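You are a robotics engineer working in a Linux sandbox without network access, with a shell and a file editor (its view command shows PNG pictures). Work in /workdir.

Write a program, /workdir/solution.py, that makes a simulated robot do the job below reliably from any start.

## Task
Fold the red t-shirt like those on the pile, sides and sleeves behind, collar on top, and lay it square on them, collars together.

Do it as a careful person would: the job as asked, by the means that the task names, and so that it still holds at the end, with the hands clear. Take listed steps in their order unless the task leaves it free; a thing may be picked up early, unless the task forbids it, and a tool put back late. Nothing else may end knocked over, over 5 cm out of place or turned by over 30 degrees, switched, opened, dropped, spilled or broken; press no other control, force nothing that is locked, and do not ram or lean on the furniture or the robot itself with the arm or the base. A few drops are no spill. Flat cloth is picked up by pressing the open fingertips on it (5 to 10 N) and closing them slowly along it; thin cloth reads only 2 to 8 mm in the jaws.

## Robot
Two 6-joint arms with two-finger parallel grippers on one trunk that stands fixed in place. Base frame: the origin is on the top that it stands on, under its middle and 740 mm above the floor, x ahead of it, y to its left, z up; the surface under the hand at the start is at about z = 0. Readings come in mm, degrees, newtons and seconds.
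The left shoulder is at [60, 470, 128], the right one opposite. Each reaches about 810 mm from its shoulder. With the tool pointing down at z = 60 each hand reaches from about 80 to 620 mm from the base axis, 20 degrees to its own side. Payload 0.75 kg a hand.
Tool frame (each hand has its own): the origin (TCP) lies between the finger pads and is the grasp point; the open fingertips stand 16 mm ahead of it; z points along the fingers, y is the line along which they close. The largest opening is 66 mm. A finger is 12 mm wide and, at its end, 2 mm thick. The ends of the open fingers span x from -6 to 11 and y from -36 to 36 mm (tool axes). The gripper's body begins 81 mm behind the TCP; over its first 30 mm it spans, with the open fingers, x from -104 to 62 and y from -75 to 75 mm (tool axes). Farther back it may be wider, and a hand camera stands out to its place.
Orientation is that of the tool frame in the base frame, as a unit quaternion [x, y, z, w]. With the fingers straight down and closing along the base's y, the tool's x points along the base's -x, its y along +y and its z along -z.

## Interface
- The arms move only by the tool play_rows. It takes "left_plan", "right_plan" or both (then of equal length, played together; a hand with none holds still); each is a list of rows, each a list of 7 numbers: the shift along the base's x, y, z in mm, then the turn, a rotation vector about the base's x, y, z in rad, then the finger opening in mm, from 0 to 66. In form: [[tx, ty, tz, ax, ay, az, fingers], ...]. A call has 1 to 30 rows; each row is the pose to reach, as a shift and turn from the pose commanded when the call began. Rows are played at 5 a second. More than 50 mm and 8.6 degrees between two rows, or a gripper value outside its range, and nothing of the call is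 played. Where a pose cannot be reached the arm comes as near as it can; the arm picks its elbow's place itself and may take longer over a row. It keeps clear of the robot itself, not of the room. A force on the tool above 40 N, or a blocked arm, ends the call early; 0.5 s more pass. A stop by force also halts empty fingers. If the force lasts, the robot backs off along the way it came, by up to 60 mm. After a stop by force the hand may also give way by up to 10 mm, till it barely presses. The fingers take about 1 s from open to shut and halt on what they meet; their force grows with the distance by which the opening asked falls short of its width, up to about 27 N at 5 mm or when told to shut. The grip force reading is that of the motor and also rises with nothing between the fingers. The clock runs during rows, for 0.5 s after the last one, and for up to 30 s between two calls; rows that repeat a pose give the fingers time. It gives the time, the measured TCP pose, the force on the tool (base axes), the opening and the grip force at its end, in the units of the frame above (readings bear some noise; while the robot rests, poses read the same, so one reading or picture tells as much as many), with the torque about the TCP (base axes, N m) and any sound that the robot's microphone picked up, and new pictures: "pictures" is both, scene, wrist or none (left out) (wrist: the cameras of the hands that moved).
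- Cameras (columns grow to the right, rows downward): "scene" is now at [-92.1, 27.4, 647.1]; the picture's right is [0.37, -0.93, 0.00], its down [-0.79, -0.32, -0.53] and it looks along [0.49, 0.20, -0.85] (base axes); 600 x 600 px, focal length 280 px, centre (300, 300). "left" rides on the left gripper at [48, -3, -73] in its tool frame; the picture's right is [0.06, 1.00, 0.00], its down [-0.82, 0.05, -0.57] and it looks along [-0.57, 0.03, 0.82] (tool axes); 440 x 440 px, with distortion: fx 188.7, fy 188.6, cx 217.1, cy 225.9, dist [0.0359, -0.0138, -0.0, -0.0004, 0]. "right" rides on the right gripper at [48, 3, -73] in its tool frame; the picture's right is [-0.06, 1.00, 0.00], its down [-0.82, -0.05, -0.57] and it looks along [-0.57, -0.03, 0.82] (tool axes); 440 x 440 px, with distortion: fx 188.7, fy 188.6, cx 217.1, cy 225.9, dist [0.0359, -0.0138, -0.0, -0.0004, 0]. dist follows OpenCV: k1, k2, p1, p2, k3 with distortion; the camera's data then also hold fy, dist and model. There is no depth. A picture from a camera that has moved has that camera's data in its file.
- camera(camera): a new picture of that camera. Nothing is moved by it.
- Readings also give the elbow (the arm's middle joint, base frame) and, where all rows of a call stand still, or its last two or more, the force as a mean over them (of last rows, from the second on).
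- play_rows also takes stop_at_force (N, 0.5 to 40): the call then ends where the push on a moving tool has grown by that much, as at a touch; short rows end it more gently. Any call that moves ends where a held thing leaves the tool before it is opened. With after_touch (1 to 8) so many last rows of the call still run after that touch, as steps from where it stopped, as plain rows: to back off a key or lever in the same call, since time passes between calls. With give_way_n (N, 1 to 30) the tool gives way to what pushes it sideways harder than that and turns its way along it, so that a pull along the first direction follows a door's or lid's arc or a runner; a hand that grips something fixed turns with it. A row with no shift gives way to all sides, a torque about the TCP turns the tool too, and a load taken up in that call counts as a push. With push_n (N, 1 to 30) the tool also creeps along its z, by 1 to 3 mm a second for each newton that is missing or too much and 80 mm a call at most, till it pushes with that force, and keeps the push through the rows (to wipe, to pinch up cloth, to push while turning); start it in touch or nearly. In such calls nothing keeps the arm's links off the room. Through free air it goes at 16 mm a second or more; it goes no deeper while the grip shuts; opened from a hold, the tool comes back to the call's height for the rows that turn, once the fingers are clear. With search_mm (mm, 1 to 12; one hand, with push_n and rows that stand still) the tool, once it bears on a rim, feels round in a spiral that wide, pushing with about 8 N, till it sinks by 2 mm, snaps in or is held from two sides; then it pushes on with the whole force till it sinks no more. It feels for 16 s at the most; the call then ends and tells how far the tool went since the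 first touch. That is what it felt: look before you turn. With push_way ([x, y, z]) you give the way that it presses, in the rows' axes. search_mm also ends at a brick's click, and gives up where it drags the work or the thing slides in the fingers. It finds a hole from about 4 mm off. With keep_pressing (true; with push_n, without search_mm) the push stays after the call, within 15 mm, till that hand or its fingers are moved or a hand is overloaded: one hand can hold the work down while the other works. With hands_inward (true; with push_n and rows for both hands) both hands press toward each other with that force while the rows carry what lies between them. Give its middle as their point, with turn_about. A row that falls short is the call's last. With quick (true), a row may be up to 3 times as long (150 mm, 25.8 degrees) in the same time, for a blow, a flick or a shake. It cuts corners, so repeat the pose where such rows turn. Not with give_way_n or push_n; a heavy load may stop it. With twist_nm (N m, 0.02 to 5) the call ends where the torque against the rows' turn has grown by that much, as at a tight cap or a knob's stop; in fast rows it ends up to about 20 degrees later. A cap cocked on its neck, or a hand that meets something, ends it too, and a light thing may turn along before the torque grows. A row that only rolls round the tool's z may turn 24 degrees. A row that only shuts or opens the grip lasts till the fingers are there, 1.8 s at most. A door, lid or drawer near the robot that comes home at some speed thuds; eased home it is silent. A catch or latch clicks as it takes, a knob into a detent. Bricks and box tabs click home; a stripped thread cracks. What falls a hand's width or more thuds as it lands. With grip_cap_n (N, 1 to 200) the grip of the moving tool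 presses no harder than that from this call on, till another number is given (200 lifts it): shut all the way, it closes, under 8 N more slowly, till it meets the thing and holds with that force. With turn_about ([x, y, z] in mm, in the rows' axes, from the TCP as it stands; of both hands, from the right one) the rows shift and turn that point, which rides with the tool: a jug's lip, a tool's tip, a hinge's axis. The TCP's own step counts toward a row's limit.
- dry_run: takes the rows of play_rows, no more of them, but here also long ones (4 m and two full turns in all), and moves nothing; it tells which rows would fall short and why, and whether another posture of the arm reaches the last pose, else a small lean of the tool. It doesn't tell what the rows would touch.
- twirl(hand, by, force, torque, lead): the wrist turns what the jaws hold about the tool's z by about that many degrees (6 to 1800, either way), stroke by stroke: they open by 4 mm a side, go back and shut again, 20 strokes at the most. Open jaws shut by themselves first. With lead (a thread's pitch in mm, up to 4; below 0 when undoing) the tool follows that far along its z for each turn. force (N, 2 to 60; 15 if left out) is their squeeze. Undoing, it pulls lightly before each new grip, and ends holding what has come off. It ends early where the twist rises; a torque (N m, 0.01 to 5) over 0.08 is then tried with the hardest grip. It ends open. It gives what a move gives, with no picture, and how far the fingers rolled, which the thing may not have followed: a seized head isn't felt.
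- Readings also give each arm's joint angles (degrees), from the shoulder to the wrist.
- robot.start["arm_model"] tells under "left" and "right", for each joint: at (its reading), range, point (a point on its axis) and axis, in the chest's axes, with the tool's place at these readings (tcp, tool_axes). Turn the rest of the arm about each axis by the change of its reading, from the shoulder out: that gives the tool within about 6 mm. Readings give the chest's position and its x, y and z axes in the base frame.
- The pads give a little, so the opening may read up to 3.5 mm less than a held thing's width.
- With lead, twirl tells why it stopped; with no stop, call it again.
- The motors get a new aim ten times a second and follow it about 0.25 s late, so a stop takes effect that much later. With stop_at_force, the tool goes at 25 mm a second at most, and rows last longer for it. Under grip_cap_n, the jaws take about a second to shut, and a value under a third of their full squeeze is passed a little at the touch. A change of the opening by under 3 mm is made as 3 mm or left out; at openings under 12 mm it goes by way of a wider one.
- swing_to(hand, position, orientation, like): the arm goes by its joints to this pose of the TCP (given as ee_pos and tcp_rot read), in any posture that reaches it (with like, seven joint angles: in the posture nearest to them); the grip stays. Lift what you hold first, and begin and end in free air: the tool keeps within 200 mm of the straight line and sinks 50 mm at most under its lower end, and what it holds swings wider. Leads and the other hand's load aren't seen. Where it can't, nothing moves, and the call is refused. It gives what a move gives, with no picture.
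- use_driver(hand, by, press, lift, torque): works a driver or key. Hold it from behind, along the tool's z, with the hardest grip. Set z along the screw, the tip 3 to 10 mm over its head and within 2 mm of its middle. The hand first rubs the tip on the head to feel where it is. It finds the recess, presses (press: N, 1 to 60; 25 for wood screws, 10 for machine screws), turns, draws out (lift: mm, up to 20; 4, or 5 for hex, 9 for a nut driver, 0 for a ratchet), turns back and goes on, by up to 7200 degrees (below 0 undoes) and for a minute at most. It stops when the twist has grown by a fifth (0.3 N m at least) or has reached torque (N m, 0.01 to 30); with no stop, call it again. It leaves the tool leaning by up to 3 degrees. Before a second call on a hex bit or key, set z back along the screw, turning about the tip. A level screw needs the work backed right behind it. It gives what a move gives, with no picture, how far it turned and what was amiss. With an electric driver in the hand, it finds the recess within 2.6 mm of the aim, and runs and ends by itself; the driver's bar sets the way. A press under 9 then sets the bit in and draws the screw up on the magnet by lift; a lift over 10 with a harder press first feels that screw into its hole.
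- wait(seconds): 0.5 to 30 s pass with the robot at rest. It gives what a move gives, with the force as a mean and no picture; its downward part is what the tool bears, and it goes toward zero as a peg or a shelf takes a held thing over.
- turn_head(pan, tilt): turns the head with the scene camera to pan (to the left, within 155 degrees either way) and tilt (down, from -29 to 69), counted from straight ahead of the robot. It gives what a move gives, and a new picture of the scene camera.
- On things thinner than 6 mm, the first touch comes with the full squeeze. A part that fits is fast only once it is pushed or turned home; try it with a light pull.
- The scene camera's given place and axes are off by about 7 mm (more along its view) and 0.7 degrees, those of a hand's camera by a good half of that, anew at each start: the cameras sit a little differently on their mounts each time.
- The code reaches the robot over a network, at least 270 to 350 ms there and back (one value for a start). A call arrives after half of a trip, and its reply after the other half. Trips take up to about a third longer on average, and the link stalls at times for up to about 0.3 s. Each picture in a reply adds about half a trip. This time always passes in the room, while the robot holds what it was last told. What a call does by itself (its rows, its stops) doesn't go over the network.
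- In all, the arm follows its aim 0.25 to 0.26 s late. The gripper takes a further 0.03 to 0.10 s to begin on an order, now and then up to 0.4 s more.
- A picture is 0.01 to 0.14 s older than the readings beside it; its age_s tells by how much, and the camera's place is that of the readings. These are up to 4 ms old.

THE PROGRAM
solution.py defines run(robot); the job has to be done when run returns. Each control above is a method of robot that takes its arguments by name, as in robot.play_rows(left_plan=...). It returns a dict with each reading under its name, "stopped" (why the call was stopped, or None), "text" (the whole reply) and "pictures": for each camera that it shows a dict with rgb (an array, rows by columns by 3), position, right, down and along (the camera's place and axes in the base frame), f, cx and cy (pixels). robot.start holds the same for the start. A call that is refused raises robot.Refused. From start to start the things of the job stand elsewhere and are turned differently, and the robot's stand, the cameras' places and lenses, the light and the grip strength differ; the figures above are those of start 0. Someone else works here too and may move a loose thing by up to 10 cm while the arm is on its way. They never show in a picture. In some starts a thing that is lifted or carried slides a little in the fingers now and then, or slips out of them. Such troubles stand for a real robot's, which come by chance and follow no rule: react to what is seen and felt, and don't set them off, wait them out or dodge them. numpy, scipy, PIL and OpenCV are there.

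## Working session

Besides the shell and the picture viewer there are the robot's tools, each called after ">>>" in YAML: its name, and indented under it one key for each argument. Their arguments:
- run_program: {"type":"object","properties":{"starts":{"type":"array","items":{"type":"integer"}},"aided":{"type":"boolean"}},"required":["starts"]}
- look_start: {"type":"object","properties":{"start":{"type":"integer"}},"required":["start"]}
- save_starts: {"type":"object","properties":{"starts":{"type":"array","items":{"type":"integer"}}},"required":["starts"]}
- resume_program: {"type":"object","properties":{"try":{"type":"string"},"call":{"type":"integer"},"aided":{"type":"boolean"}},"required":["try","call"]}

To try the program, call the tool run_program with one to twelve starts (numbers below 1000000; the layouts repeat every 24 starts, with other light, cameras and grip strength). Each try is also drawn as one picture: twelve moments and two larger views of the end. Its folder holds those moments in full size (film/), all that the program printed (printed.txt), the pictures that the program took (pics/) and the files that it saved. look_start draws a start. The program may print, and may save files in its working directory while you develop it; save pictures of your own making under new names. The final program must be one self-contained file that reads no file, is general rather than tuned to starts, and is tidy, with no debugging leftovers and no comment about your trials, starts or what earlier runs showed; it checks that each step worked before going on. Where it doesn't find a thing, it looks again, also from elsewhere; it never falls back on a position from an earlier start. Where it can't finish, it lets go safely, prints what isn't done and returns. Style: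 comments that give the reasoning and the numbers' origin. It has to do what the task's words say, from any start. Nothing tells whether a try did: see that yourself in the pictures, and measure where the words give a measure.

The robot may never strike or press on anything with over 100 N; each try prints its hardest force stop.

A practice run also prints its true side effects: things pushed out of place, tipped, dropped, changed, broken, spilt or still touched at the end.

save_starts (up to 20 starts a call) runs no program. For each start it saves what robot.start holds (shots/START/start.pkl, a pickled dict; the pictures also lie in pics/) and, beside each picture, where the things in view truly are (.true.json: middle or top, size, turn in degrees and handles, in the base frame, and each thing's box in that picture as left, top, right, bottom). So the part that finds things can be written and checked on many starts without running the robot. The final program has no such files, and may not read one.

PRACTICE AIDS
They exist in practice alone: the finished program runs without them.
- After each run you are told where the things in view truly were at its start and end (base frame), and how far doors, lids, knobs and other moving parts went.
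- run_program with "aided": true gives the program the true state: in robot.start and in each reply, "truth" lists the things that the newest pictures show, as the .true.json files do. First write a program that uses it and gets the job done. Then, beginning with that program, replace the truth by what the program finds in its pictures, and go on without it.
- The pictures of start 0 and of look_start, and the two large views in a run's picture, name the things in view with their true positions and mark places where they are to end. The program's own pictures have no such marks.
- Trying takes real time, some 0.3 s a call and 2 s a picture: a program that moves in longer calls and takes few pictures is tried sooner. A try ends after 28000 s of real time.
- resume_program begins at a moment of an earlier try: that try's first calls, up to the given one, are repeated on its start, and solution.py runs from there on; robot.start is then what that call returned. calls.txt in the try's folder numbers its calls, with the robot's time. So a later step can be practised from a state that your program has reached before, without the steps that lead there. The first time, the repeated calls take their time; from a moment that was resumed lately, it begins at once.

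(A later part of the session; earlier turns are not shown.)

```bash
cd /workdir && sed -n 330,640p solution.py
```

```text
    return cv2.morphologyEx(mask.astype(np.uint8), operation, disc(mm / CELL)) > 0


def depth_inside(mask):
    """Signed distance to the mask's edge, positive inside."""
    measure = lambda m: np.minimum(cv2.distanceTransform(m.astype(np.uint8), cv2.DIST_L2, 5), 999)
    return CELL * np.where(mask, measure(mask) - 0.5, 0.5 - measure(~mask))


def paint(polygon):
    mask = np.zeros(GRID_X.shape, np.uint8)
    cv2.fillPoly(mask, [np.round(16 * to_cell(polygon)).astype(np.int32)], 1, shift=4)
    return mask > 0


def blobs(mask, least_area=0):
    """The mask's connected parts, largest first."""
    _, labels, stats, _ = cv2.connectedComponentsWithStats(mask.astype(np.uint8))
    order = 1 + np.argsort(-stats[1:, cv2.CC_STAT_AREA])
    return [labels == k for k in order if stats[k, cv2.CC_STAT_AREA] * CELL ** 2 >= least_area]


def project(camera, points):
    """Pixels of points, and how far before the lens these lie."""
    ray = points - np.asarray(camera['position'], float)
    depth = ray @ np.asarray(camera['along'], float)
    xy = np.stack([ray @ np.asarray(camera[k], float) for k in ('right', 'down')], -1)
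    xy /= np.maximum(depth, 1e-3)[..., None]
    if camera.get('dist') is not None:
        r2 = np.minimum((xy ** 2).sum(-1), 2.5)
        xy *= (1 + camera['dist'][0] * r2 + camera['dist'][1] * r2 ** 2)[..., None]
    return camera['f'] * xy + [camera['cx'], camera['cy']], depth


class View:
    """A picture as if all in it lay at one height, sorted by colour."""

    def __init__(self, camera, height=3.0, table=None):
        self.camera, self.table = camera, table
        pixel, depth = project(camera, np.dstack([GRID, np.full(GRID_X.shape, height)]))
        rows, columns = camera['rgb'].shape[:2]
        self.seen = (depth > 20) & (pixel > 1).all(-1) & (pixel < [columns - 2, rows - 2]).all(-1)
        pixel = np.clip(pixel, -9, 9999).astype(np.float32)
        rgb = cv2.GaussianBlur(camera['rgb'], (0, 0), 0.6)
        rgb = cv2.remap(rgb, pixel[..., 0], pixel[..., 1], cv2.INTER_LINEAR).astype(np.float32) + 3
        on_table = self.seen & (table.mask if table else (np.abs(GRID_X - 220) < 250) & (np.abs(GRID_Y) < 400))
        # Seen at a low angle the cloth shines pale, so only what lies below the camera counts.
        below = norms(GRID - camera['position'][:2]) < 1.6 * (camera['position'][2] - height)
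        # Glare that burns out half of the picture leaves the cloth pale; a steep curve makes up for it.
        glare = (camera['rgb'].min(-1) > 250).mean() > 0.5
        self.rgb = (rgb / self.white(rgb[on_table & below], rgb[on_table])) ** (4 if glare else 1)
        red, green, blue = np.moveaxis(self.rgb, -1, 0)
        self.bright = self.rgb.max(-1)
        self.vivid = 1 - self.rgb.min(-1) / self.bright
        # The shirt's red is 0.6 short of green and blue; half of that marks its edge.
        warm = self.seen & (blue < 0.69 * red) & (self.bright > 0.12)
        self.red = warm & (green < 0.69 * red)
        self.yellow = warm & ~self.red & (blue < 0.72 * green) & (green < 1.05 * red) & (self.bright > 0.4)
        self.blue = self.seen & (blue > 1.5 * red) & (blue > 1.12 * green) & (self.bright > 0.2)
        if glare:   # the print burns out to a hole, and the pile to turquoise
            self.yellow = ndimage.binary_fill_holes(self.red) & ~self.red
            self.blue = self.seen & (blue > 1.25 * red) & (self.bright > 0.2)
        self.cloth = self.find_cloth(table.mask) if table else None
        # The black arms may hide cloth; the thin shadow round the cloth does not.
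        dark = morph((self.bright < 0.42) & (self.vivid < 0.45) & ~warm, cv2.MORPH_OPEN, 14)
        self.known = self.seen & ~morph(dark, cv2.MORPH_DILATE, 10)

    @staticmethod
    def white(*samples):
        """The bare table's colour, which takes out the light's and the camera's cast."""
        for colours in samples:
            pale = colours[(colours.min(-1) > 0.62 * colours.max(-1)) & (colours.min(-1) > 70)]
            if len(pale) > 200:
                level = pale.min(-1)
                return np.median(pale[level >= 0.75 * np.percentile(level, 97)], axis=0)
        return np.full(3, 200, np.float32)

    def find_cloth(self, table):
        both = morph((self.red | self.yellow) & table, cv2.MORPH_CLOSE, 6)
        cloth = np.zeros_like(both)
        for blob in blobs(both, 150):
            if (blob & self.red).sum() > 0.3 * blob.sum():   # the print is yellow, but so is the soap
                cloth |= blob
        for hole in blobs(ndimage.binary_fill_holes(cloth) & ~cloth):
            if hole.sum() * CELL ** 2 < 1500:
                cloth |= hole
        return cloth


class Table:
    """The table's near and far edges, which run along y; the wall stands at the far one."""

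    def __init__(self, view):
        columns = (GRID_Y[0] > -200) & (GRID_Y[0] < 420)
        xs = GRID_X[:, 0]
        pale = np.where(view.seen & (view.vivid < 0.25), view.bright, 0)[:, columns]
        level = np.percentile(pale, 75, axis=1)
        far = np.median(np.where(view.seen, view.rgb[..., 2], 0)[:, columns], axis=1)
        step = np.roll(far, -3) - np.roll(far, 3)
        self.far = float(xs[np.argmax(np.where((xs > 420) & (xs < 708), step, -1))])
        bare = xs[(xs < 0) & (level < 0.45)]
        self.near = float(bare.max() if len(bare) else xs.min())
        self.mask = (GRID_X > self.near + 8) & (GRID_X < self.far + 25)


def outline(mask):
    """The edge of the mask's largest part, as points 2 mm apart, anticlockwise."""
    contours = cv2.findContours(mask.astype(np.uint8), cv2.RETR_EXTERNAL, cv2.CHAIN_APPROX_NONE)[0]
    if not contours:
        return np.zeros((0, 2))
    points = from_cell(max(contours, key=cv2.contourArea)[:, 0])
    points = ndimage.gaussian_filter1d(points, 1.0, axis=0, mode='wrap')
    if cv2.contourArea(points.astype(np.float32), oriented=True) < 0:
        points = points[::-1]
    return resample(np.vstack([points, points[:1]]), 2)


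def resample(line, step):
    line = np.asarray(line, float)
    run = np.r_[0, np.cumsum(np.linalg.norm(np.diff(line, axis=0), axis=1))]
    marks = np.arange(0, run[-1], step)
    return np.stack([np.interp(marks, run, line[:, k]) for k in (0, 1)], -1)


class Corner:
    def __init__(self, point, inward, bend=90, sides=(0, 0)):
        self.point, self.inward, self.bend, self.sides = point, inward, bend, sides


def corners(view, span=20, least_bend=40):
    """Where the cloth's edge bends outward, with the lengths of straight edge to each side."""
    edge = outline(view.cloth)
    k = span // 2
    if len(edge) < 6 * k:
        return []
    back, ahead = edge - np.roll(edge, k, 0), np.roll(edge, -k, 0) - edge
    bend = np.degrees(np.arctan2(back[:, 0] * ahead[:, 1] - back[:, 1] * ahead[:, 0], (back * ahead).sum(1)))
    clear = ndimage.minimum_filter1d(sample(view.known, edge) > 0.5, k + 1, mode='wrap')
    peaks = (bend == ndimage.maximum_filter1d(bend, 2 * k + 1, mode='wrap')) & (bend > least_bend) & clear

    def straight(i, sense):
        side = edge[(i + sense * np.arange(2, 100)) % len(edge)]
        for n in range(6, len(side)):
            along = unit(side[n] - side[0])
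            if np.abs((side[:n] - side[0]) @ [-along[1], along[0]]).max() > 4 + 0.06 * n:
                break
        return 2 * n

    return [Corner(edge[i], unit(unit(ahead[i]) - unit(back[i])), bend[i], (straight(i, -1), straight(i, 1)))
            for i in np.flatnonzero(peaks)]


# ---------------------------------------------------------------- shapes

# The flat shirt, measured in pictures: [down from the neck's corners, across from the middle].
NECK, SHOULDER_SEAM, SLEEVE_TIP, CUFF_END, ARMPIT, HEM_CORNER = (
    np.array(p, float) for p in ([0, 53], [44, 137], [111, 247], [196, 195], [185, 163], [437, 155]))
PRINT = np.array([114., 0])   # the yellow sun on the chest
LENGTH = HEM_CORNER[0]
MIRROR = np.array([1, -1])
COLLAR = [[12, 0], [9, 30], NECK, [11, 64]]


def both_sides(half):
    """A symmetric outline, anticlockwise, from its half that starts at the neck's middle."""
    half = np.array(half, float)
    return np.vstack([half[::-1], half[1:] * MIRROR])


SHIRT = both_sides([*COLLAR, SHOULDER_SEAM, SLEEVE_TIP, CUFF_END, ARMPIT, HEM_CORNER, [LENGTH + 3, 0]])
SHIRT_TOP = np.array([(SLEEVE_TIP + 2 * CUFF_END) / 3, SLEEVE_TIP, SHOULDER_SEAM, *COLLAR[::-1], *MIRROR * np.array(COLLAR[1:])])
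# The pile's half width is 90 mm, and a fold spreads by 9 mm when the shirt is turned over. The
# side folds close in toward the hem, so that it hides under the top half with its loose flaps.
SHOULDER_CREASE, HEM_CREASE = 81, 68
# Sliding and turning the shirt draws its collar toward the second side, so both folds lie so far that way.
DRIFT = 9
# The lower body, seen from the middle of the hem.
SHIRT_HEM = both_sides([[0, 0], [3, 155], [130, 159]])
# Collar, open side and hem of a shirt whose other side is folded in.
OPEN_SIDE = np.array([[LENGTH + 2, -45], [LENGTH + 3, 0], HEM_CORNER, ARMPIT, CUFF_END, SLEEVE_TIP, SHOULDER_SEAM,
                      *COLLAR[::-1], [9, -30], [2, -46]], float)
ONE_SIDE_IN = np.vstack([OPEN_SIDE, [[24, DRIFT - SHOULDER_CREASE], [LENGTH, -HEM_CREASE], OPEN_SIDE[0]]])
STRIP = both_sides([*COLLAR, [18, SHOULDER_CREASE - 4], [28, SHOULDER_CREASE], [LENGTH - 2, HEM_CREASE], [LENGTH, 0]])
FOLDED_LENGTH, FOLDED_WIDTH = 217, 178
FOLDED = both_sides([*COLLAR, [18, 84], [28, 89], [205, 86], [214, 74], [FOLDED_LENGTH, 0]])


class Frame:
    """Where a shape lies: the middle between the neck's corners, and the way to the hem."""

    def __init__(self, origin, angle):
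        self.origin, self.angle = np.array(origin, float), wrap(angle)
        self.axes = np.array([way(angle), way(angle + 90)])

    def place(self, p):
        return self.origin + np.asarray(p, float) @ self.axes

    def local(self, p):
        return (np.asarray(p, float)[..., :2] - self.origin) @ self.axes.T


class Matcher:
    """Fits an outline to the edge of a mask; hidden stretches count as half right."""
    FAR = 12.0

    def __init__(self, mask, known, shape):
        self.depth, self.known, self.mask = depth_inside(mask), known.astype(np.float32), mask
        self.points = resample(shape, 8)
        along = np.gradient(self.points, axis=0)
        self.inward = along[:, ::-1] * [-1, 1] / np.linalg.norm(along, axis=1)[:, None]

    def errors(self, frame):
        points, inner = frame.place(self.points), frame.place(self.points + 10 * self.inward)
        error = np.maximum(np.abs(sample(self.depth, points)), 6 - sample(self.depth, inner))
        return np.minimum(error, self.FAR), sample(self.known, points) > 0.5

    def cost(self, frame):
        error, seen = self.errors(frame)
        return float(np.where(seen, error, self.FAR / 2).mean())

    def polish(self, frame):
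        middle = self.points.mean(0)
        pivot = frame.place(middle)

        def moved(x):
            turned = Frame(pivot + x[:2], frame.angle + x[2] / 2.5)
            return Frame(turned.place(-middle), turned.angle)
        best = optimize.minimize(lambda x: self.cost(moved(x)), np.zeros(3), method='Nelder-Mead',
                                 options=dict(initial_simplex=np.vstack([np.zeros(3), 9 * np.eye(3)]) - 2,
                                              xatol=0.3, fatol=0.01, maxfev=150))
        return moved(best.x)

    def search(self, max_angle=180):
        """Tries the shape's origin at each place of the edge and polishes the likeliest."""
        edge = outline(self.mask)
        if len(edge) < 100:
            return None
        across = np.roll(edge, 30, 0) - np.roll(edge, -30, 0)
        sunk = self.points[np.argmin(np.abs(self.points[:, 1]) + self.points[:, 0]), 0]
        guesses = [Frame(edge[i] - sunk * way(azimuth(across[i]) - 90), azimuth(across[i]) - 90 + turn)
                   for i in range(0, len(edge), 4) for turn in (-9, 0, 9)]
        guesses = sorted((f for f in guesses if abs(f.angle) <= max_angle), key=self.cost)
        return min(map(self.polish, guesses[:8]), key=self.cost, default=None)


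def extent(mask, frame, axis, marks):
    """From where to where the mask reaches along one of the frame's axes, at marks on the other."""
    run = np.arange(-300, 520, 1.0)
    points = np.stack(np.broadcast_arrays(run, np.array(marks, float)[:, None])[::1 - 2 * axis], -1)
    inside = sample(mask, frame.place(points)) > 0.5
    if not inside.any(1).all():
        raise Setback('the shirt is not in the shape that it should have')
    return np.array([run[row][[0, -1]] for row in inside])


PILE_HEIGHT = 40   # two folded shirts


def find_pile(camera, table, max_error):
    """The frame of the pile's top shirt, or None."""
    view = View(camera, PILE_HEIGHT, table)
    fits = []
    for blob in blobs(morph(view.blue & table.mask, cv2.MORPH_CLOSE, 8), 15000):
        hidden = ~view.known | morph(view.cloth, cv2.MORPH_DILATE, 10)
        matcher = Matcher(blob, ~hidden | morph(blob, cv2.MORPH_ERODE, 10), FOLDED)
        frame = matcher.search()
        if frame:
            fits.append((matcher.cost(frame), frame))
    error, frame = min(fits, key=lambda fit: fit[0], default=(Matcher.FAR, None))
    return frame if error < max_error else None


def register(scene, close, spot, guess, width=45, reach=44):
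    """By how much the cloth round spot lies shifted in a hand's view, or None."""
    signed = lambda view: np.where(view.cloth, 1, np.where(view.known, -1, 0)).astype(np.float32)
    half, slack = int(2.2 * width / CELL), int(reach / CELL)
    cut = lambda grid, p, n: cv2.getRectSubPix(grid, (2 * n + 1,) * 2, tuple(float(v) for v in to_cell(p)))
    bell = np.exp(-(np.arange(-half, half + 1) * CELL / width) ** 2 / 2)
    weight = np.outer(bell, bell).astype(np.float32)
    patch, field = cut(signed(scene), spot, half) * weight, cut(signed(close), spot + guess, half + slack)
    overlap = cv2.matchTemplate(np.abs(field), np.abs(patch), cv2.TM_CCORR)
    agree = cv2.matchTemplate(field, patch, cv2.TM_CCORR) / np.maximum(overlap, 0.15 * weight.sum())
    steps = np.arange(-slack, slack + 1) * CELL
    # Along a straight edge nothing tells; there the guess holds.
    score = agree - 0.05 * (steps[:, None] ** 2 + steps[None] ** 2) / 30 ** 2
    row, column = np.unravel_index(np.argmax(score), score.shape)
    if agree[row, column] < 0.7:
        return None
    return guess - np.array([steps[row], steps[column]])


# ---------------------------------------------------------------- seeing and taking hold

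HEAD = dict(pan=15, tilt=55)   # shows the table from the left arm's foot to the pile
OTHER_HEAD_POSES = (15, 55), (-20, 62), (50, 58), (10, 69)
PARKED = {LEFT: (250, 590, 210), RIGHT: (230, -430, 210)}   # out of the head camera's way
TRAVEL_HEIGHT = 125   # over the heap, the pile and the bowl
HOVER = 40            # near enough to aim, far enough to see round the fingers
PRESS = 6             # N
# The least that the jaws read on a pleat of one ply, of front and back, and of the half fold with its flap.
ONE_PLY, TWO_PLIES, ALL_PLIES = 1.4, 2.95, 4.7
USUAL_BEARING = {LEFT: -45, RIGHT: 65}   # from the arms' feet to the middle of the table


class Grip:
    """A place to pinch. The jaws close along `closing`, give or take `slack` degrees.
    `line` is the way in the cloth that will run from the right hand to the left, along
    `heading`. The cloth lies `thick` on a `floor`. `width` is how much of its edge is used
    to find the place again. If the jaws read under `least`, a new try goes farther `inward`.
    Of the two yaws that close the same way, one `facing` the given heading is preferred.
    With `scoop` the fingers swing back against `closing` by so many degrees."""
```

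```bash
cd /workdir && sed -n 640,1000p solution.py
```

```text
    With `scoop` the fingers swing back against `closing` by so many degrees."""

    def __init__(self, spot, closing, line, inward, slack=20, gap=40, floor=0, thick=6, width=45, heading=90,
                 least=0, facing=None, scoop=0):
        self.spot, self.closing, self.slack, self.gap = np.array(spot, float), closing, slack, gap
        self.inward, self.floor, self.thick, self.width, self.least = way(inward), floor, thick, width, least
        self.facing = np.zeros(2) if facing is None else way(facing)
        self.lean = -scoop * way(closing)
        self.turn = wrap(heading - line)
        self.line = heading - self.turn

    @classmethod
    def on(cls, corner, hand, floor=0):
        inward = azimuth(corner.inward)
        inset = 45 if floor else 18   # on the pile, no fingertip may go down beside the shirt
        return cls(corner.point + inset * corner.inward, inward, inward + 90 + 90 * SIDE[hand], inward,
                   slack=48, gap=48, floor=floor, thick=16 if floor else 6, width=35)


class Worker:
    """Looks, pinches and lets go. Places are as the head camera sees them."""

    def __init__(self, robot):
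        self.robot, self.arms = robot, Arms(robot)
        self.table = None
        self.sightings = []
        self.twist = {}   # each hand's yaw less the heading of the line between the holds

    @property
    def pile(self):
        return self.arms.room.pile

    def picture(self, name='scene'):
        pictures = self.arms.reply.get('pictures') or {}
        return pictures.get(name) or self.robot.camera(camera=name)['pictures'][name]

    def look(self, height=3.0):
        return View(self.picture(), height, self.table)

    def look_for(self, what, find):
        """What `find` makes of a picture; the head turns elsewhere till it makes something."""
        found = find(self.picture())
        if not found:
            for pan, tilt in OTHER_HEAD_POSES:
                found = found or find(self.robot.turn_head(pan=pan, tilt=tilt)['pictures']['scene'])
            self.arms.reply = self.robot.turn_head(**HEAD)
        if not found:
            raise Setback(what + ' is nowhere to be seen')
        return found

    def survey(self):
        self.arms.reply = self.robot.turn_head(**HEAD)
        self.table = Table(View(self.picture()))
        self.arms.room.wall = self.table.far
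        self.stand_back()
        self.arms.room.pile = self.look_for('the pile', lambda camera: find_pile(camera, self.table, 5))

    def from_pile(self, spot):
        return -cv2.pointPolygonTest(self.pile.place(FOLDED).astype(np.float32), tuple(map(float, spot[:2])), True)

    def shift(self, hand, spot):
        """Arm and head camera disagree by up to 25 mm. This is what the hands' cameras have
        shown of that so far, carried over to spot: a share common to both arms, a share of
        each arm, and one that changes over the table."""
        def alike(hand_a, a, hand_b, b):
            return 80 + (hand_a == hand_b) * (50 + 70 * math.exp(-(dist(a, b) / 260) ** 2 / 2))
        if not self.sightings:
            return np.zeros(2)
        among = [[alike(*a[:2], *b[:2]) for b in self.sightings] for a in self.sightings]
        weights = np.linalg.solve(among + 12 * np.eye(len(among)), [alike(hand, spot, *s[:2]) for s in self.sightings])
        return weights @ [s[2] for s in self.sightings]

    def aim(self, hand, spot, z):
        return at(np.asarray(spot)[:2] + self.shift(hand, spot), z)

    def place_of(self, hand):
        tip = self.arms.pose(hand).tip
        return at(tip[:2] - self.shift(hand, tip), tip[2])

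    def span(self):
        return float(np.linalg.norm(self.place_of(LEFT) - self.place_of(RIGHT)))

    def pinch_poses(self, hand, grip):
        """The poses for a grip, each with its drawback, best first. Both fingertips must
        meet the cloth together, so the hand leans about the line of closing and barely along it."""
        if grip.floor == 0 and self.from_pile(grip.spot) < 35:
            return []
        tip = self.aim(hand, grip.spot, grip.floor)
        heading = bearing(hand, tip)
        swings = np.array([[about, along] for about in range(-56, 57, 7) for along in (-12, -6, 0, 6, 12)])
        found = []
        for turn in np.linspace(-grip.slack, grip.slack, 3 + 2 * int(grip.slack / 12)):
            for side in (90, -90):
                yaw = heading + wrap(grip.closing + turn + side - heading)
                rolls = abs(yaw - heading), abs(yaw + grip.turn - USUAL_BEARING[hand])
                if max(rolls) > MAX_ROLL:
                    continue
                leans = grip.lean + swings @ [way(yaw), way(yaw + 90)]
                margins = Pose(hand, tip, yaw).margins(leans, self.arms.room)
                for (about, along), lean, spare, clear in zip(swings, leans, *margins):
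                    if spare > 0 and clear > LEAST_ROOM:
                        drawback = (0.6 * abs(turn) + 0.7 * abs(about) + 0.01 * about ** 2 + 0.5 * along ** 2 + 2 * max(0, 30 - clear)
                                    + 0.05 * rolls[0] + 0.15 * rolls[1] + 0.5 * max(0, rolls[1] - 115)
                                    - 10 * grip.facing @ way(yaw))
                        found.append((drawback, Pose(hand, tip, yaw, lean, grip.gap)))
        return sorted(found, key=lambda pair: pair[0])

    def choose_poses(self, grips):
        """The best poses for the grips in which the hands keep clear of each other."""
        options = [self.pinch_poses(h, grips[h])[:260] if h in grips else [(0, self.arms.pose(h))] for h in HANDS]
        if not all(options):
            return None
        left, right = (np.array([pose.balls() for _, pose in found]) for found in options)
        gaps = lambda z: (norms(left[:, None, :, None] - right[None, :, None] + [0, 0, z]) - BALL_PAIRS).min((2, 3))
        drawbacks = np.add.outer(*([drawback for drawback, _ in found] for found in options))
        drawbacks += 5 * np.maximum(0, HANDS_APART - 4 - np.minimum(gaps(HOVER), gaps(-HOVER)))   # one pinches first
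        drawbacks[gaps(0) < HANDS_APART] = np.inf
        best = np.unravel_index(np.argmin(drawbacks), drawbacks.shape)
        return {h: found[k][1] for h, found, k in zip(HANDS, options, best) if h in grips} if drawbacks[best] < np.inf else None

    def travel(self, poses, pictures=None):
        """Up, round the arms' feet and down to the poses."""
        high = max([TRAVEL_HEIGHT] + [p.tip[2] for p in poses.values()])
        up = {h: to(by=[0, 0, max(0, TRAVEL_HEIGHT - self.arms.pose(h).tip[2])]) for h in poses}
        over = {h: to_pose(p.moved([0, 0, high - p.tip[2]])) for h, p in poses.items()}
        return self.arms.move(Leg(up), Leg(over, 600, swing=True), Leg({h: to_pose(p) for h, p in poses.items()}, 400),
                              pictures=pictures)

    def approach(self, poses, pictures=None):
        if not self.travel(poses, pictures):
            raise Setback('the way to the cloth was not free')

    def park(self, *hands, pictures=None):
        for _ in range(2):
            if self.travel({h: Pose(h, PARKED[h], bearing(h, PARKED[h]), gap=48) for h in hands}, pictures):
                break

    def stand_back(self):
        """Parks the empty hands, and sees whether the pile is still where it was."""
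        self.park(*HANDS, pictures='scene')
        self.arms.room.pile = self.pile_now(2.5)

    def pile_now(self, max_error):
        """With its collar hidden the pile fits either way round, so a large turn is not believed."""
        pile = find_pile(self.picture(), self.table, max_error)
        return pile if pile and not (self.pile and abs(wrap(pile.angle - self.pile.angle)) > 60) else self.pile

    def pinch(self, view, grips, tries=3):
        """Pinches the cloth of the view with each hand that has a grip, one after the other."""
        poses = self.choose_poses(grips)
        if not poses:
            raise Setback('the hands cannot reach the cloth')
        hover = lambda hand: poses[hand].moved([0, 0, HOVER + grips[hand].thick - 6])
        self.approach({h: hover(h) for h in grips}, 'wrist')
        for hand, grip in grips.items():
            for again in range(tries):
                if again:
                    self.let_go(hand)
                    # The fingers are 100 mm long; they swing inward and the hand stays clear of the other.
                    grip.spot += 7 * grip.inward
                    poses[hand] = poses[hand].moved(at(7 * grip.inward, 0), 4 * grip.inward)
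                    self.arms.move(Leg({hand: to_pose(hover(hand))}, 150), Leg(), pictures='wrist')
                self.press_and_shut(view, grip, poses[hand], PRESS + 1.5 * again)
                if self.arms.holds(hand) and self.arms.thickness(hand) > grip.least:
                    break
            if not self.arms.holds(hand):
                raise Setback('the fingers shut on nothing')
            self.twist[hand] = poses[hand].yaw - grip.line

    def press_and_shut(self, view, grip, pose, force):
        hand = pose.hand
        close = View(self.picture(hand), grip.floor + grip.thick / 2, self.table)
        shift = register(view, close, grip.spot, self.shift(hand, grip.spot), grip.width)
        if shift is None:
            raise Setback('the cloth is not where it was seen')
        self.sightings.append((hand, grip.spot.copy(), shift))
        above = lambda z: Leg({hand: to(at(grip.spot + shift, grip.floor + grip.thick / 2 + z), pose.yaw, pose.lean, grip.gap)})
        # The last millimetres are left to the creep of push_n, so that the tips land softly.
        self.arms.move(above(26), above(17), above(11), Leg(rows=6), Leg({hand: to(gap=0)}), Leg(),
                       push_n=force, push_way=[0, 0, -1])

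    def let_go(self, *hands):
        """A leaning hand opens without its lower finger sinking, and draws back along
        the fingers, so that it does not scoop the cloth up again."""
        gap = 36
        turns = {h: self.arms.pose(h).rotation() for h in hands}
        self.arms.move(Leg({h: to(by=[0, 0, gap / 2 * abs(turn.apply([0, 1, 0])[2])], gap=gap) for h, turn in turns.items()}),
                       Leg({h: to(by=turn.apply([0, 0, -55])) for h, turn in turns.items()}, 160))

    def put_down(self):
        """After a setback: lowers what still hangs to the free middle of the table, and lets go."""
        carriers = [h for h in HANDS if self.arms.holds(h) and self.place_of(h)[2] > 110]
        self.let_go(*(h for h in HANDS if h not in carriers[:1]))
        for hand in carriers[:1]:
            self.park(OTHER[hand])
            self.arms.move(Leg({hand: to([300, 110, 470])}, 250), Leg({hand: to([330, 220, 70])}, 250))
            self.let_go(hand)
        self.stand_back()

    def check_hold(self, *hands):
        if not all(self.arms.holds(h) for h in hands):
            raise Setback('the cloth slipped out')

    def carry(self, *legs, pictures=None):
        """A move with the cloth in both hands."""
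        if not self.arms.move(*legs, pictures=pictures):
            raise Setback('the hands were held up')
        self.check_hold(LEFT, RIGHT)

    def both(self, middle, heading, span, z, tilt=0):
        """Goals for the hands as the ends of a line that runs from the right one to the left.
        The fingers tilt toward the line's right (ahead, if it runs along y), as far as the hands
        then keep off each other."""
        for share in (1, 0.6, 0.2):
            goals = {h: to(self.aim(h, np.asarray(middle)[:2] + SIDE[h] * span / 2 * way(heading), height),
                           heading + self.twist[h], share * tilt * way(heading - 90))
                     for h, height in zip(HANDS, np.broadcast_to(z, 2))}
            row = {h: self.arms.goal_pose(self.arms.pose(h), goals[h]) for h in HANDS}
            if hands_gap(kept_clear(row, self.arms.room)) >= HANDS_APART:
                break
        return goals

    def line(self):
        """The middle and the heading of the line between the hands."""
        left, right = (self.place_of(h)[:2] for h in HANDS)
        return (left + right) / 2, 90 + wrap(azimuth(left - right) - 90)


# ---------------------------------------------------------------- spreading the shirt

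def best_corners(view):
    """The likeliest true corners of the shirt. A cuff shows as a straight 100 mm between two
    corners; its upper one is the sharper and has the longer edge beside it."""
    found = corners(view)
    ranked = []
    for before, corner, after in zip(found[-1:] + found[:-1], found, found[1:] + found[:1]):
        score = min(corner.bend, 90) + 0.3 * min(*corner.sides, 60)
        for mate, side in ((before, 0), (after, 1)):
            span = dist(corner.point, mate.point)
            if 84 < span < 112 and corner.sides[side] > 0.85 * span and min(corner.bend, mate.bend) > 50:
                score += 60 + 0.2 * min(corner.sides[1 - side], 50)
        ranked.append((score, corner))
    return [corner for _, corner in sorted(ranked, key=lambda pair: -pair[0])]


def find_top(view, sides):
    """The best fit of the collar and one shoulder with its sleeve: its error, side and frame."""
    fits = []
    for side in sides:
        matcher = Matcher(view.cloth, view.known, (SHIRT_TOP * [1, side])[::side])
        frame = matcher.search()
        if frame:
            fits.append((matcher.cost(frame), side, frame))
    error, side, frame = min(fits, key=lambda fit: fit[0], default=(Matcher.FAR, 0, None))
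    return error, side, frame


def find_hem(view):
    """The frame of the hem if it lies open on the near side, else None."""
    matcher = Matcher(view.cloth, view.known, SHIRT_HEM)
    frame = matcher.search(max_angle=35)
    # A wavy hem fits within 4.3 mm; other edges do that only when they lie at a slant.
    return frame if frame and abs(frame.angle) < 35 and matcher.cost(frame) + abs(frame.angle) / 25 < 4.5 else None


def shows_print(view, frame):
    """Whether half of the sun on the chest (3000 mm^2 and more) shows where it belongs."""
    return (view.yellow & (norms(GRID - frame.place(PRINT)) < 60)).sum() * CELL ** 2 > 1500


def sleeve_tip(frame, side):
    return Corner(frame.place(SLEEVE_TIP * [1, side]), np.array([0.23, -0.97 * side]) @ frame.axes)


def far_tips(view, held):
    """How far the shirt trails from where it is held, and the corners at that end, best first.
    Of a cuff's two corners, the sleeve's tip tends to lie farther from the robot."""
    edge = outline(view.cloth)
    if not len(edge):
        raise Setback('the shirt is out of sight')
    end = edge[np.argmax(norms(edge - held))]
    curled = Corner(end, unit(held - end))   # a tip that has curled up shows no corner
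    tips = [c for c in corners(view) if dist(c.point, held) > dist(end, held) - 80] + [curled]
    tips.sort(key=lambda c: 25 * (c is curled) - dist(c.point, held) - 0.25 * c.point[0])
    return dist(end, held), tips


def beside_left_foot(x):
    """How far left the left hand can work at this x: 195 mm from its arm's foot."""
    return SHOULDER[LEFT][1] - math.sqrt(max(0, 195 ** 2 - (x - SHOULDER[LEFT][0]) ** 2))


# The first side is held at the ends of its crease, a little outside it, as the fold rolls in.
HEM_HOLD, SHOULDER_HOLD = np.array([LENGTH - 18, -HEM_CREASE - 2]), np.array([50, DRIFT - SHOULDER_CREASE - 2])
SURE_FIT = 2.9     # mean error of an outline; crumpled cloth fits no better than 3.2 mm
SLEEVE_SPAN = 435  # the holds on the sleeves' tips are 458 mm apart, less what the pinches gather
FULL_TRAIL = 380   # sleeve to sleeve is 494 mm, of which 400 and more show behind the hand


class Spreader(Worker):
    def __init__(self, robot):
        super().__init__(robot)
        self.failed_pinches = 0
        self.crease_error = {LEFT: 0, RIGHT: 0}   # how far inside its aim each hand's end of the crease came out

    def take_first(self, view, hand, found, tries=2, floor=0):
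        """Pinches the first of these corners that the hand can reach, and gives that corner."""
        for corner in found:
            grips = {hand: Grip.on(corner, hand, floor)}
            if self.choose_poses(grips):
                self.pinch(view, grips, tries)
                return corner
        raise Setback('no corner of the shirt is within reach')

    def take_any_corner(self):
        """Gives the left hand a corner. The shirt will come out chest down if that is the sleeve
        that a wearer's right arm goes through; tells whether it is known to be the other one."""
        def with_corners(camera):
            view = View(camera, table=self.table)
            return view if corners(view) else None
        view, floor = self.look_for('the red shirt', with_corners), 0
        if self.from_pile(GRID[view.cloth].mean(0)) < 0:
            view, floor = View(view.camera, PILE_HEIGHT + 15, self.table), PILE_HEIGHT
        middle = Corner(GRID.reshape(-1, 2)[np.argmax(depth_inside(view.cloth))], way(0))   # if no corner will do
        found, wrong_sleeve = best_corners(view) + [middle], None
        error, side, top = find_top(view, (1, -1))
        if error < SURE_FIT:
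            found.insert(0, sleeve_tip(top, side))
            wrong_sleeve = found[0] if (side == 1) == shows_print(view, top) else None
        # After a pinch that failed, the next corner gets its turn.
        first = self.failed_pinches % len(found)
        self.failed_pinches += 1
        taken = self.take_first(view, LEFT, found[first:] + found[:first], 1, floor)
        self.failed_pinches = 0
        return taken is wrong_sleeve

    def trail(self):
        """Hangs the shirt from the left hand, so that it untangles, and trails it out over the table."""
        pile = self.pile.place(FOLDED).max(0)
        x, y = max(310, min(self.table.far - 200, pile[0] + 60)), max(-20, pile[1] + 30)
        yaw = wrap(self.twist[LEFT] + 90, 180) - 55
        for tries_left in (1, 0):
            # Near its foot the arm reads its own speeding up as a force, so the swing starts gently.
            done = self.arms.move(Leg({LEFT: to(by=[0, 0, max(0, 135 - self.place_of(LEFT)[2])])}, 250),
                                  Leg({LEFT: to([260, 220, 440], yaw + 30)}, 280, ease=True, swing=True),
                                  Leg({LEFT: to([x, y, 560], yaw)}, 300), Leg(rows=2),
                                  Leg({LEFT: to([x, y + 25, 460])}, 200),
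                                  Leg({LEFT: to([(2 * x + 275) / 3, y + 170, 420], yaw + 20)}, 300),
                                  Leg({LEFT: to([(x + 550) / 3, 380, 250])}, 300),
                                  Leg({LEFT: to([275, 480, 130])}, 250), pictures='scene')
            self.check_hold(LEFT)
            if done:
                break
            if not tries_left:
                raise Setback('the hand was held up')
        self.twist[LEFT] = -90

    def take_two_tips(self, change_over):
        """Whatever the shirt hangs by, a sleeve or a corner of the hem hangs lowest. The left hand
        changes over to that till the shirt trails at full length; then the right takes the tip."""
        for tries_left in (3, 2, 1, 0):
```

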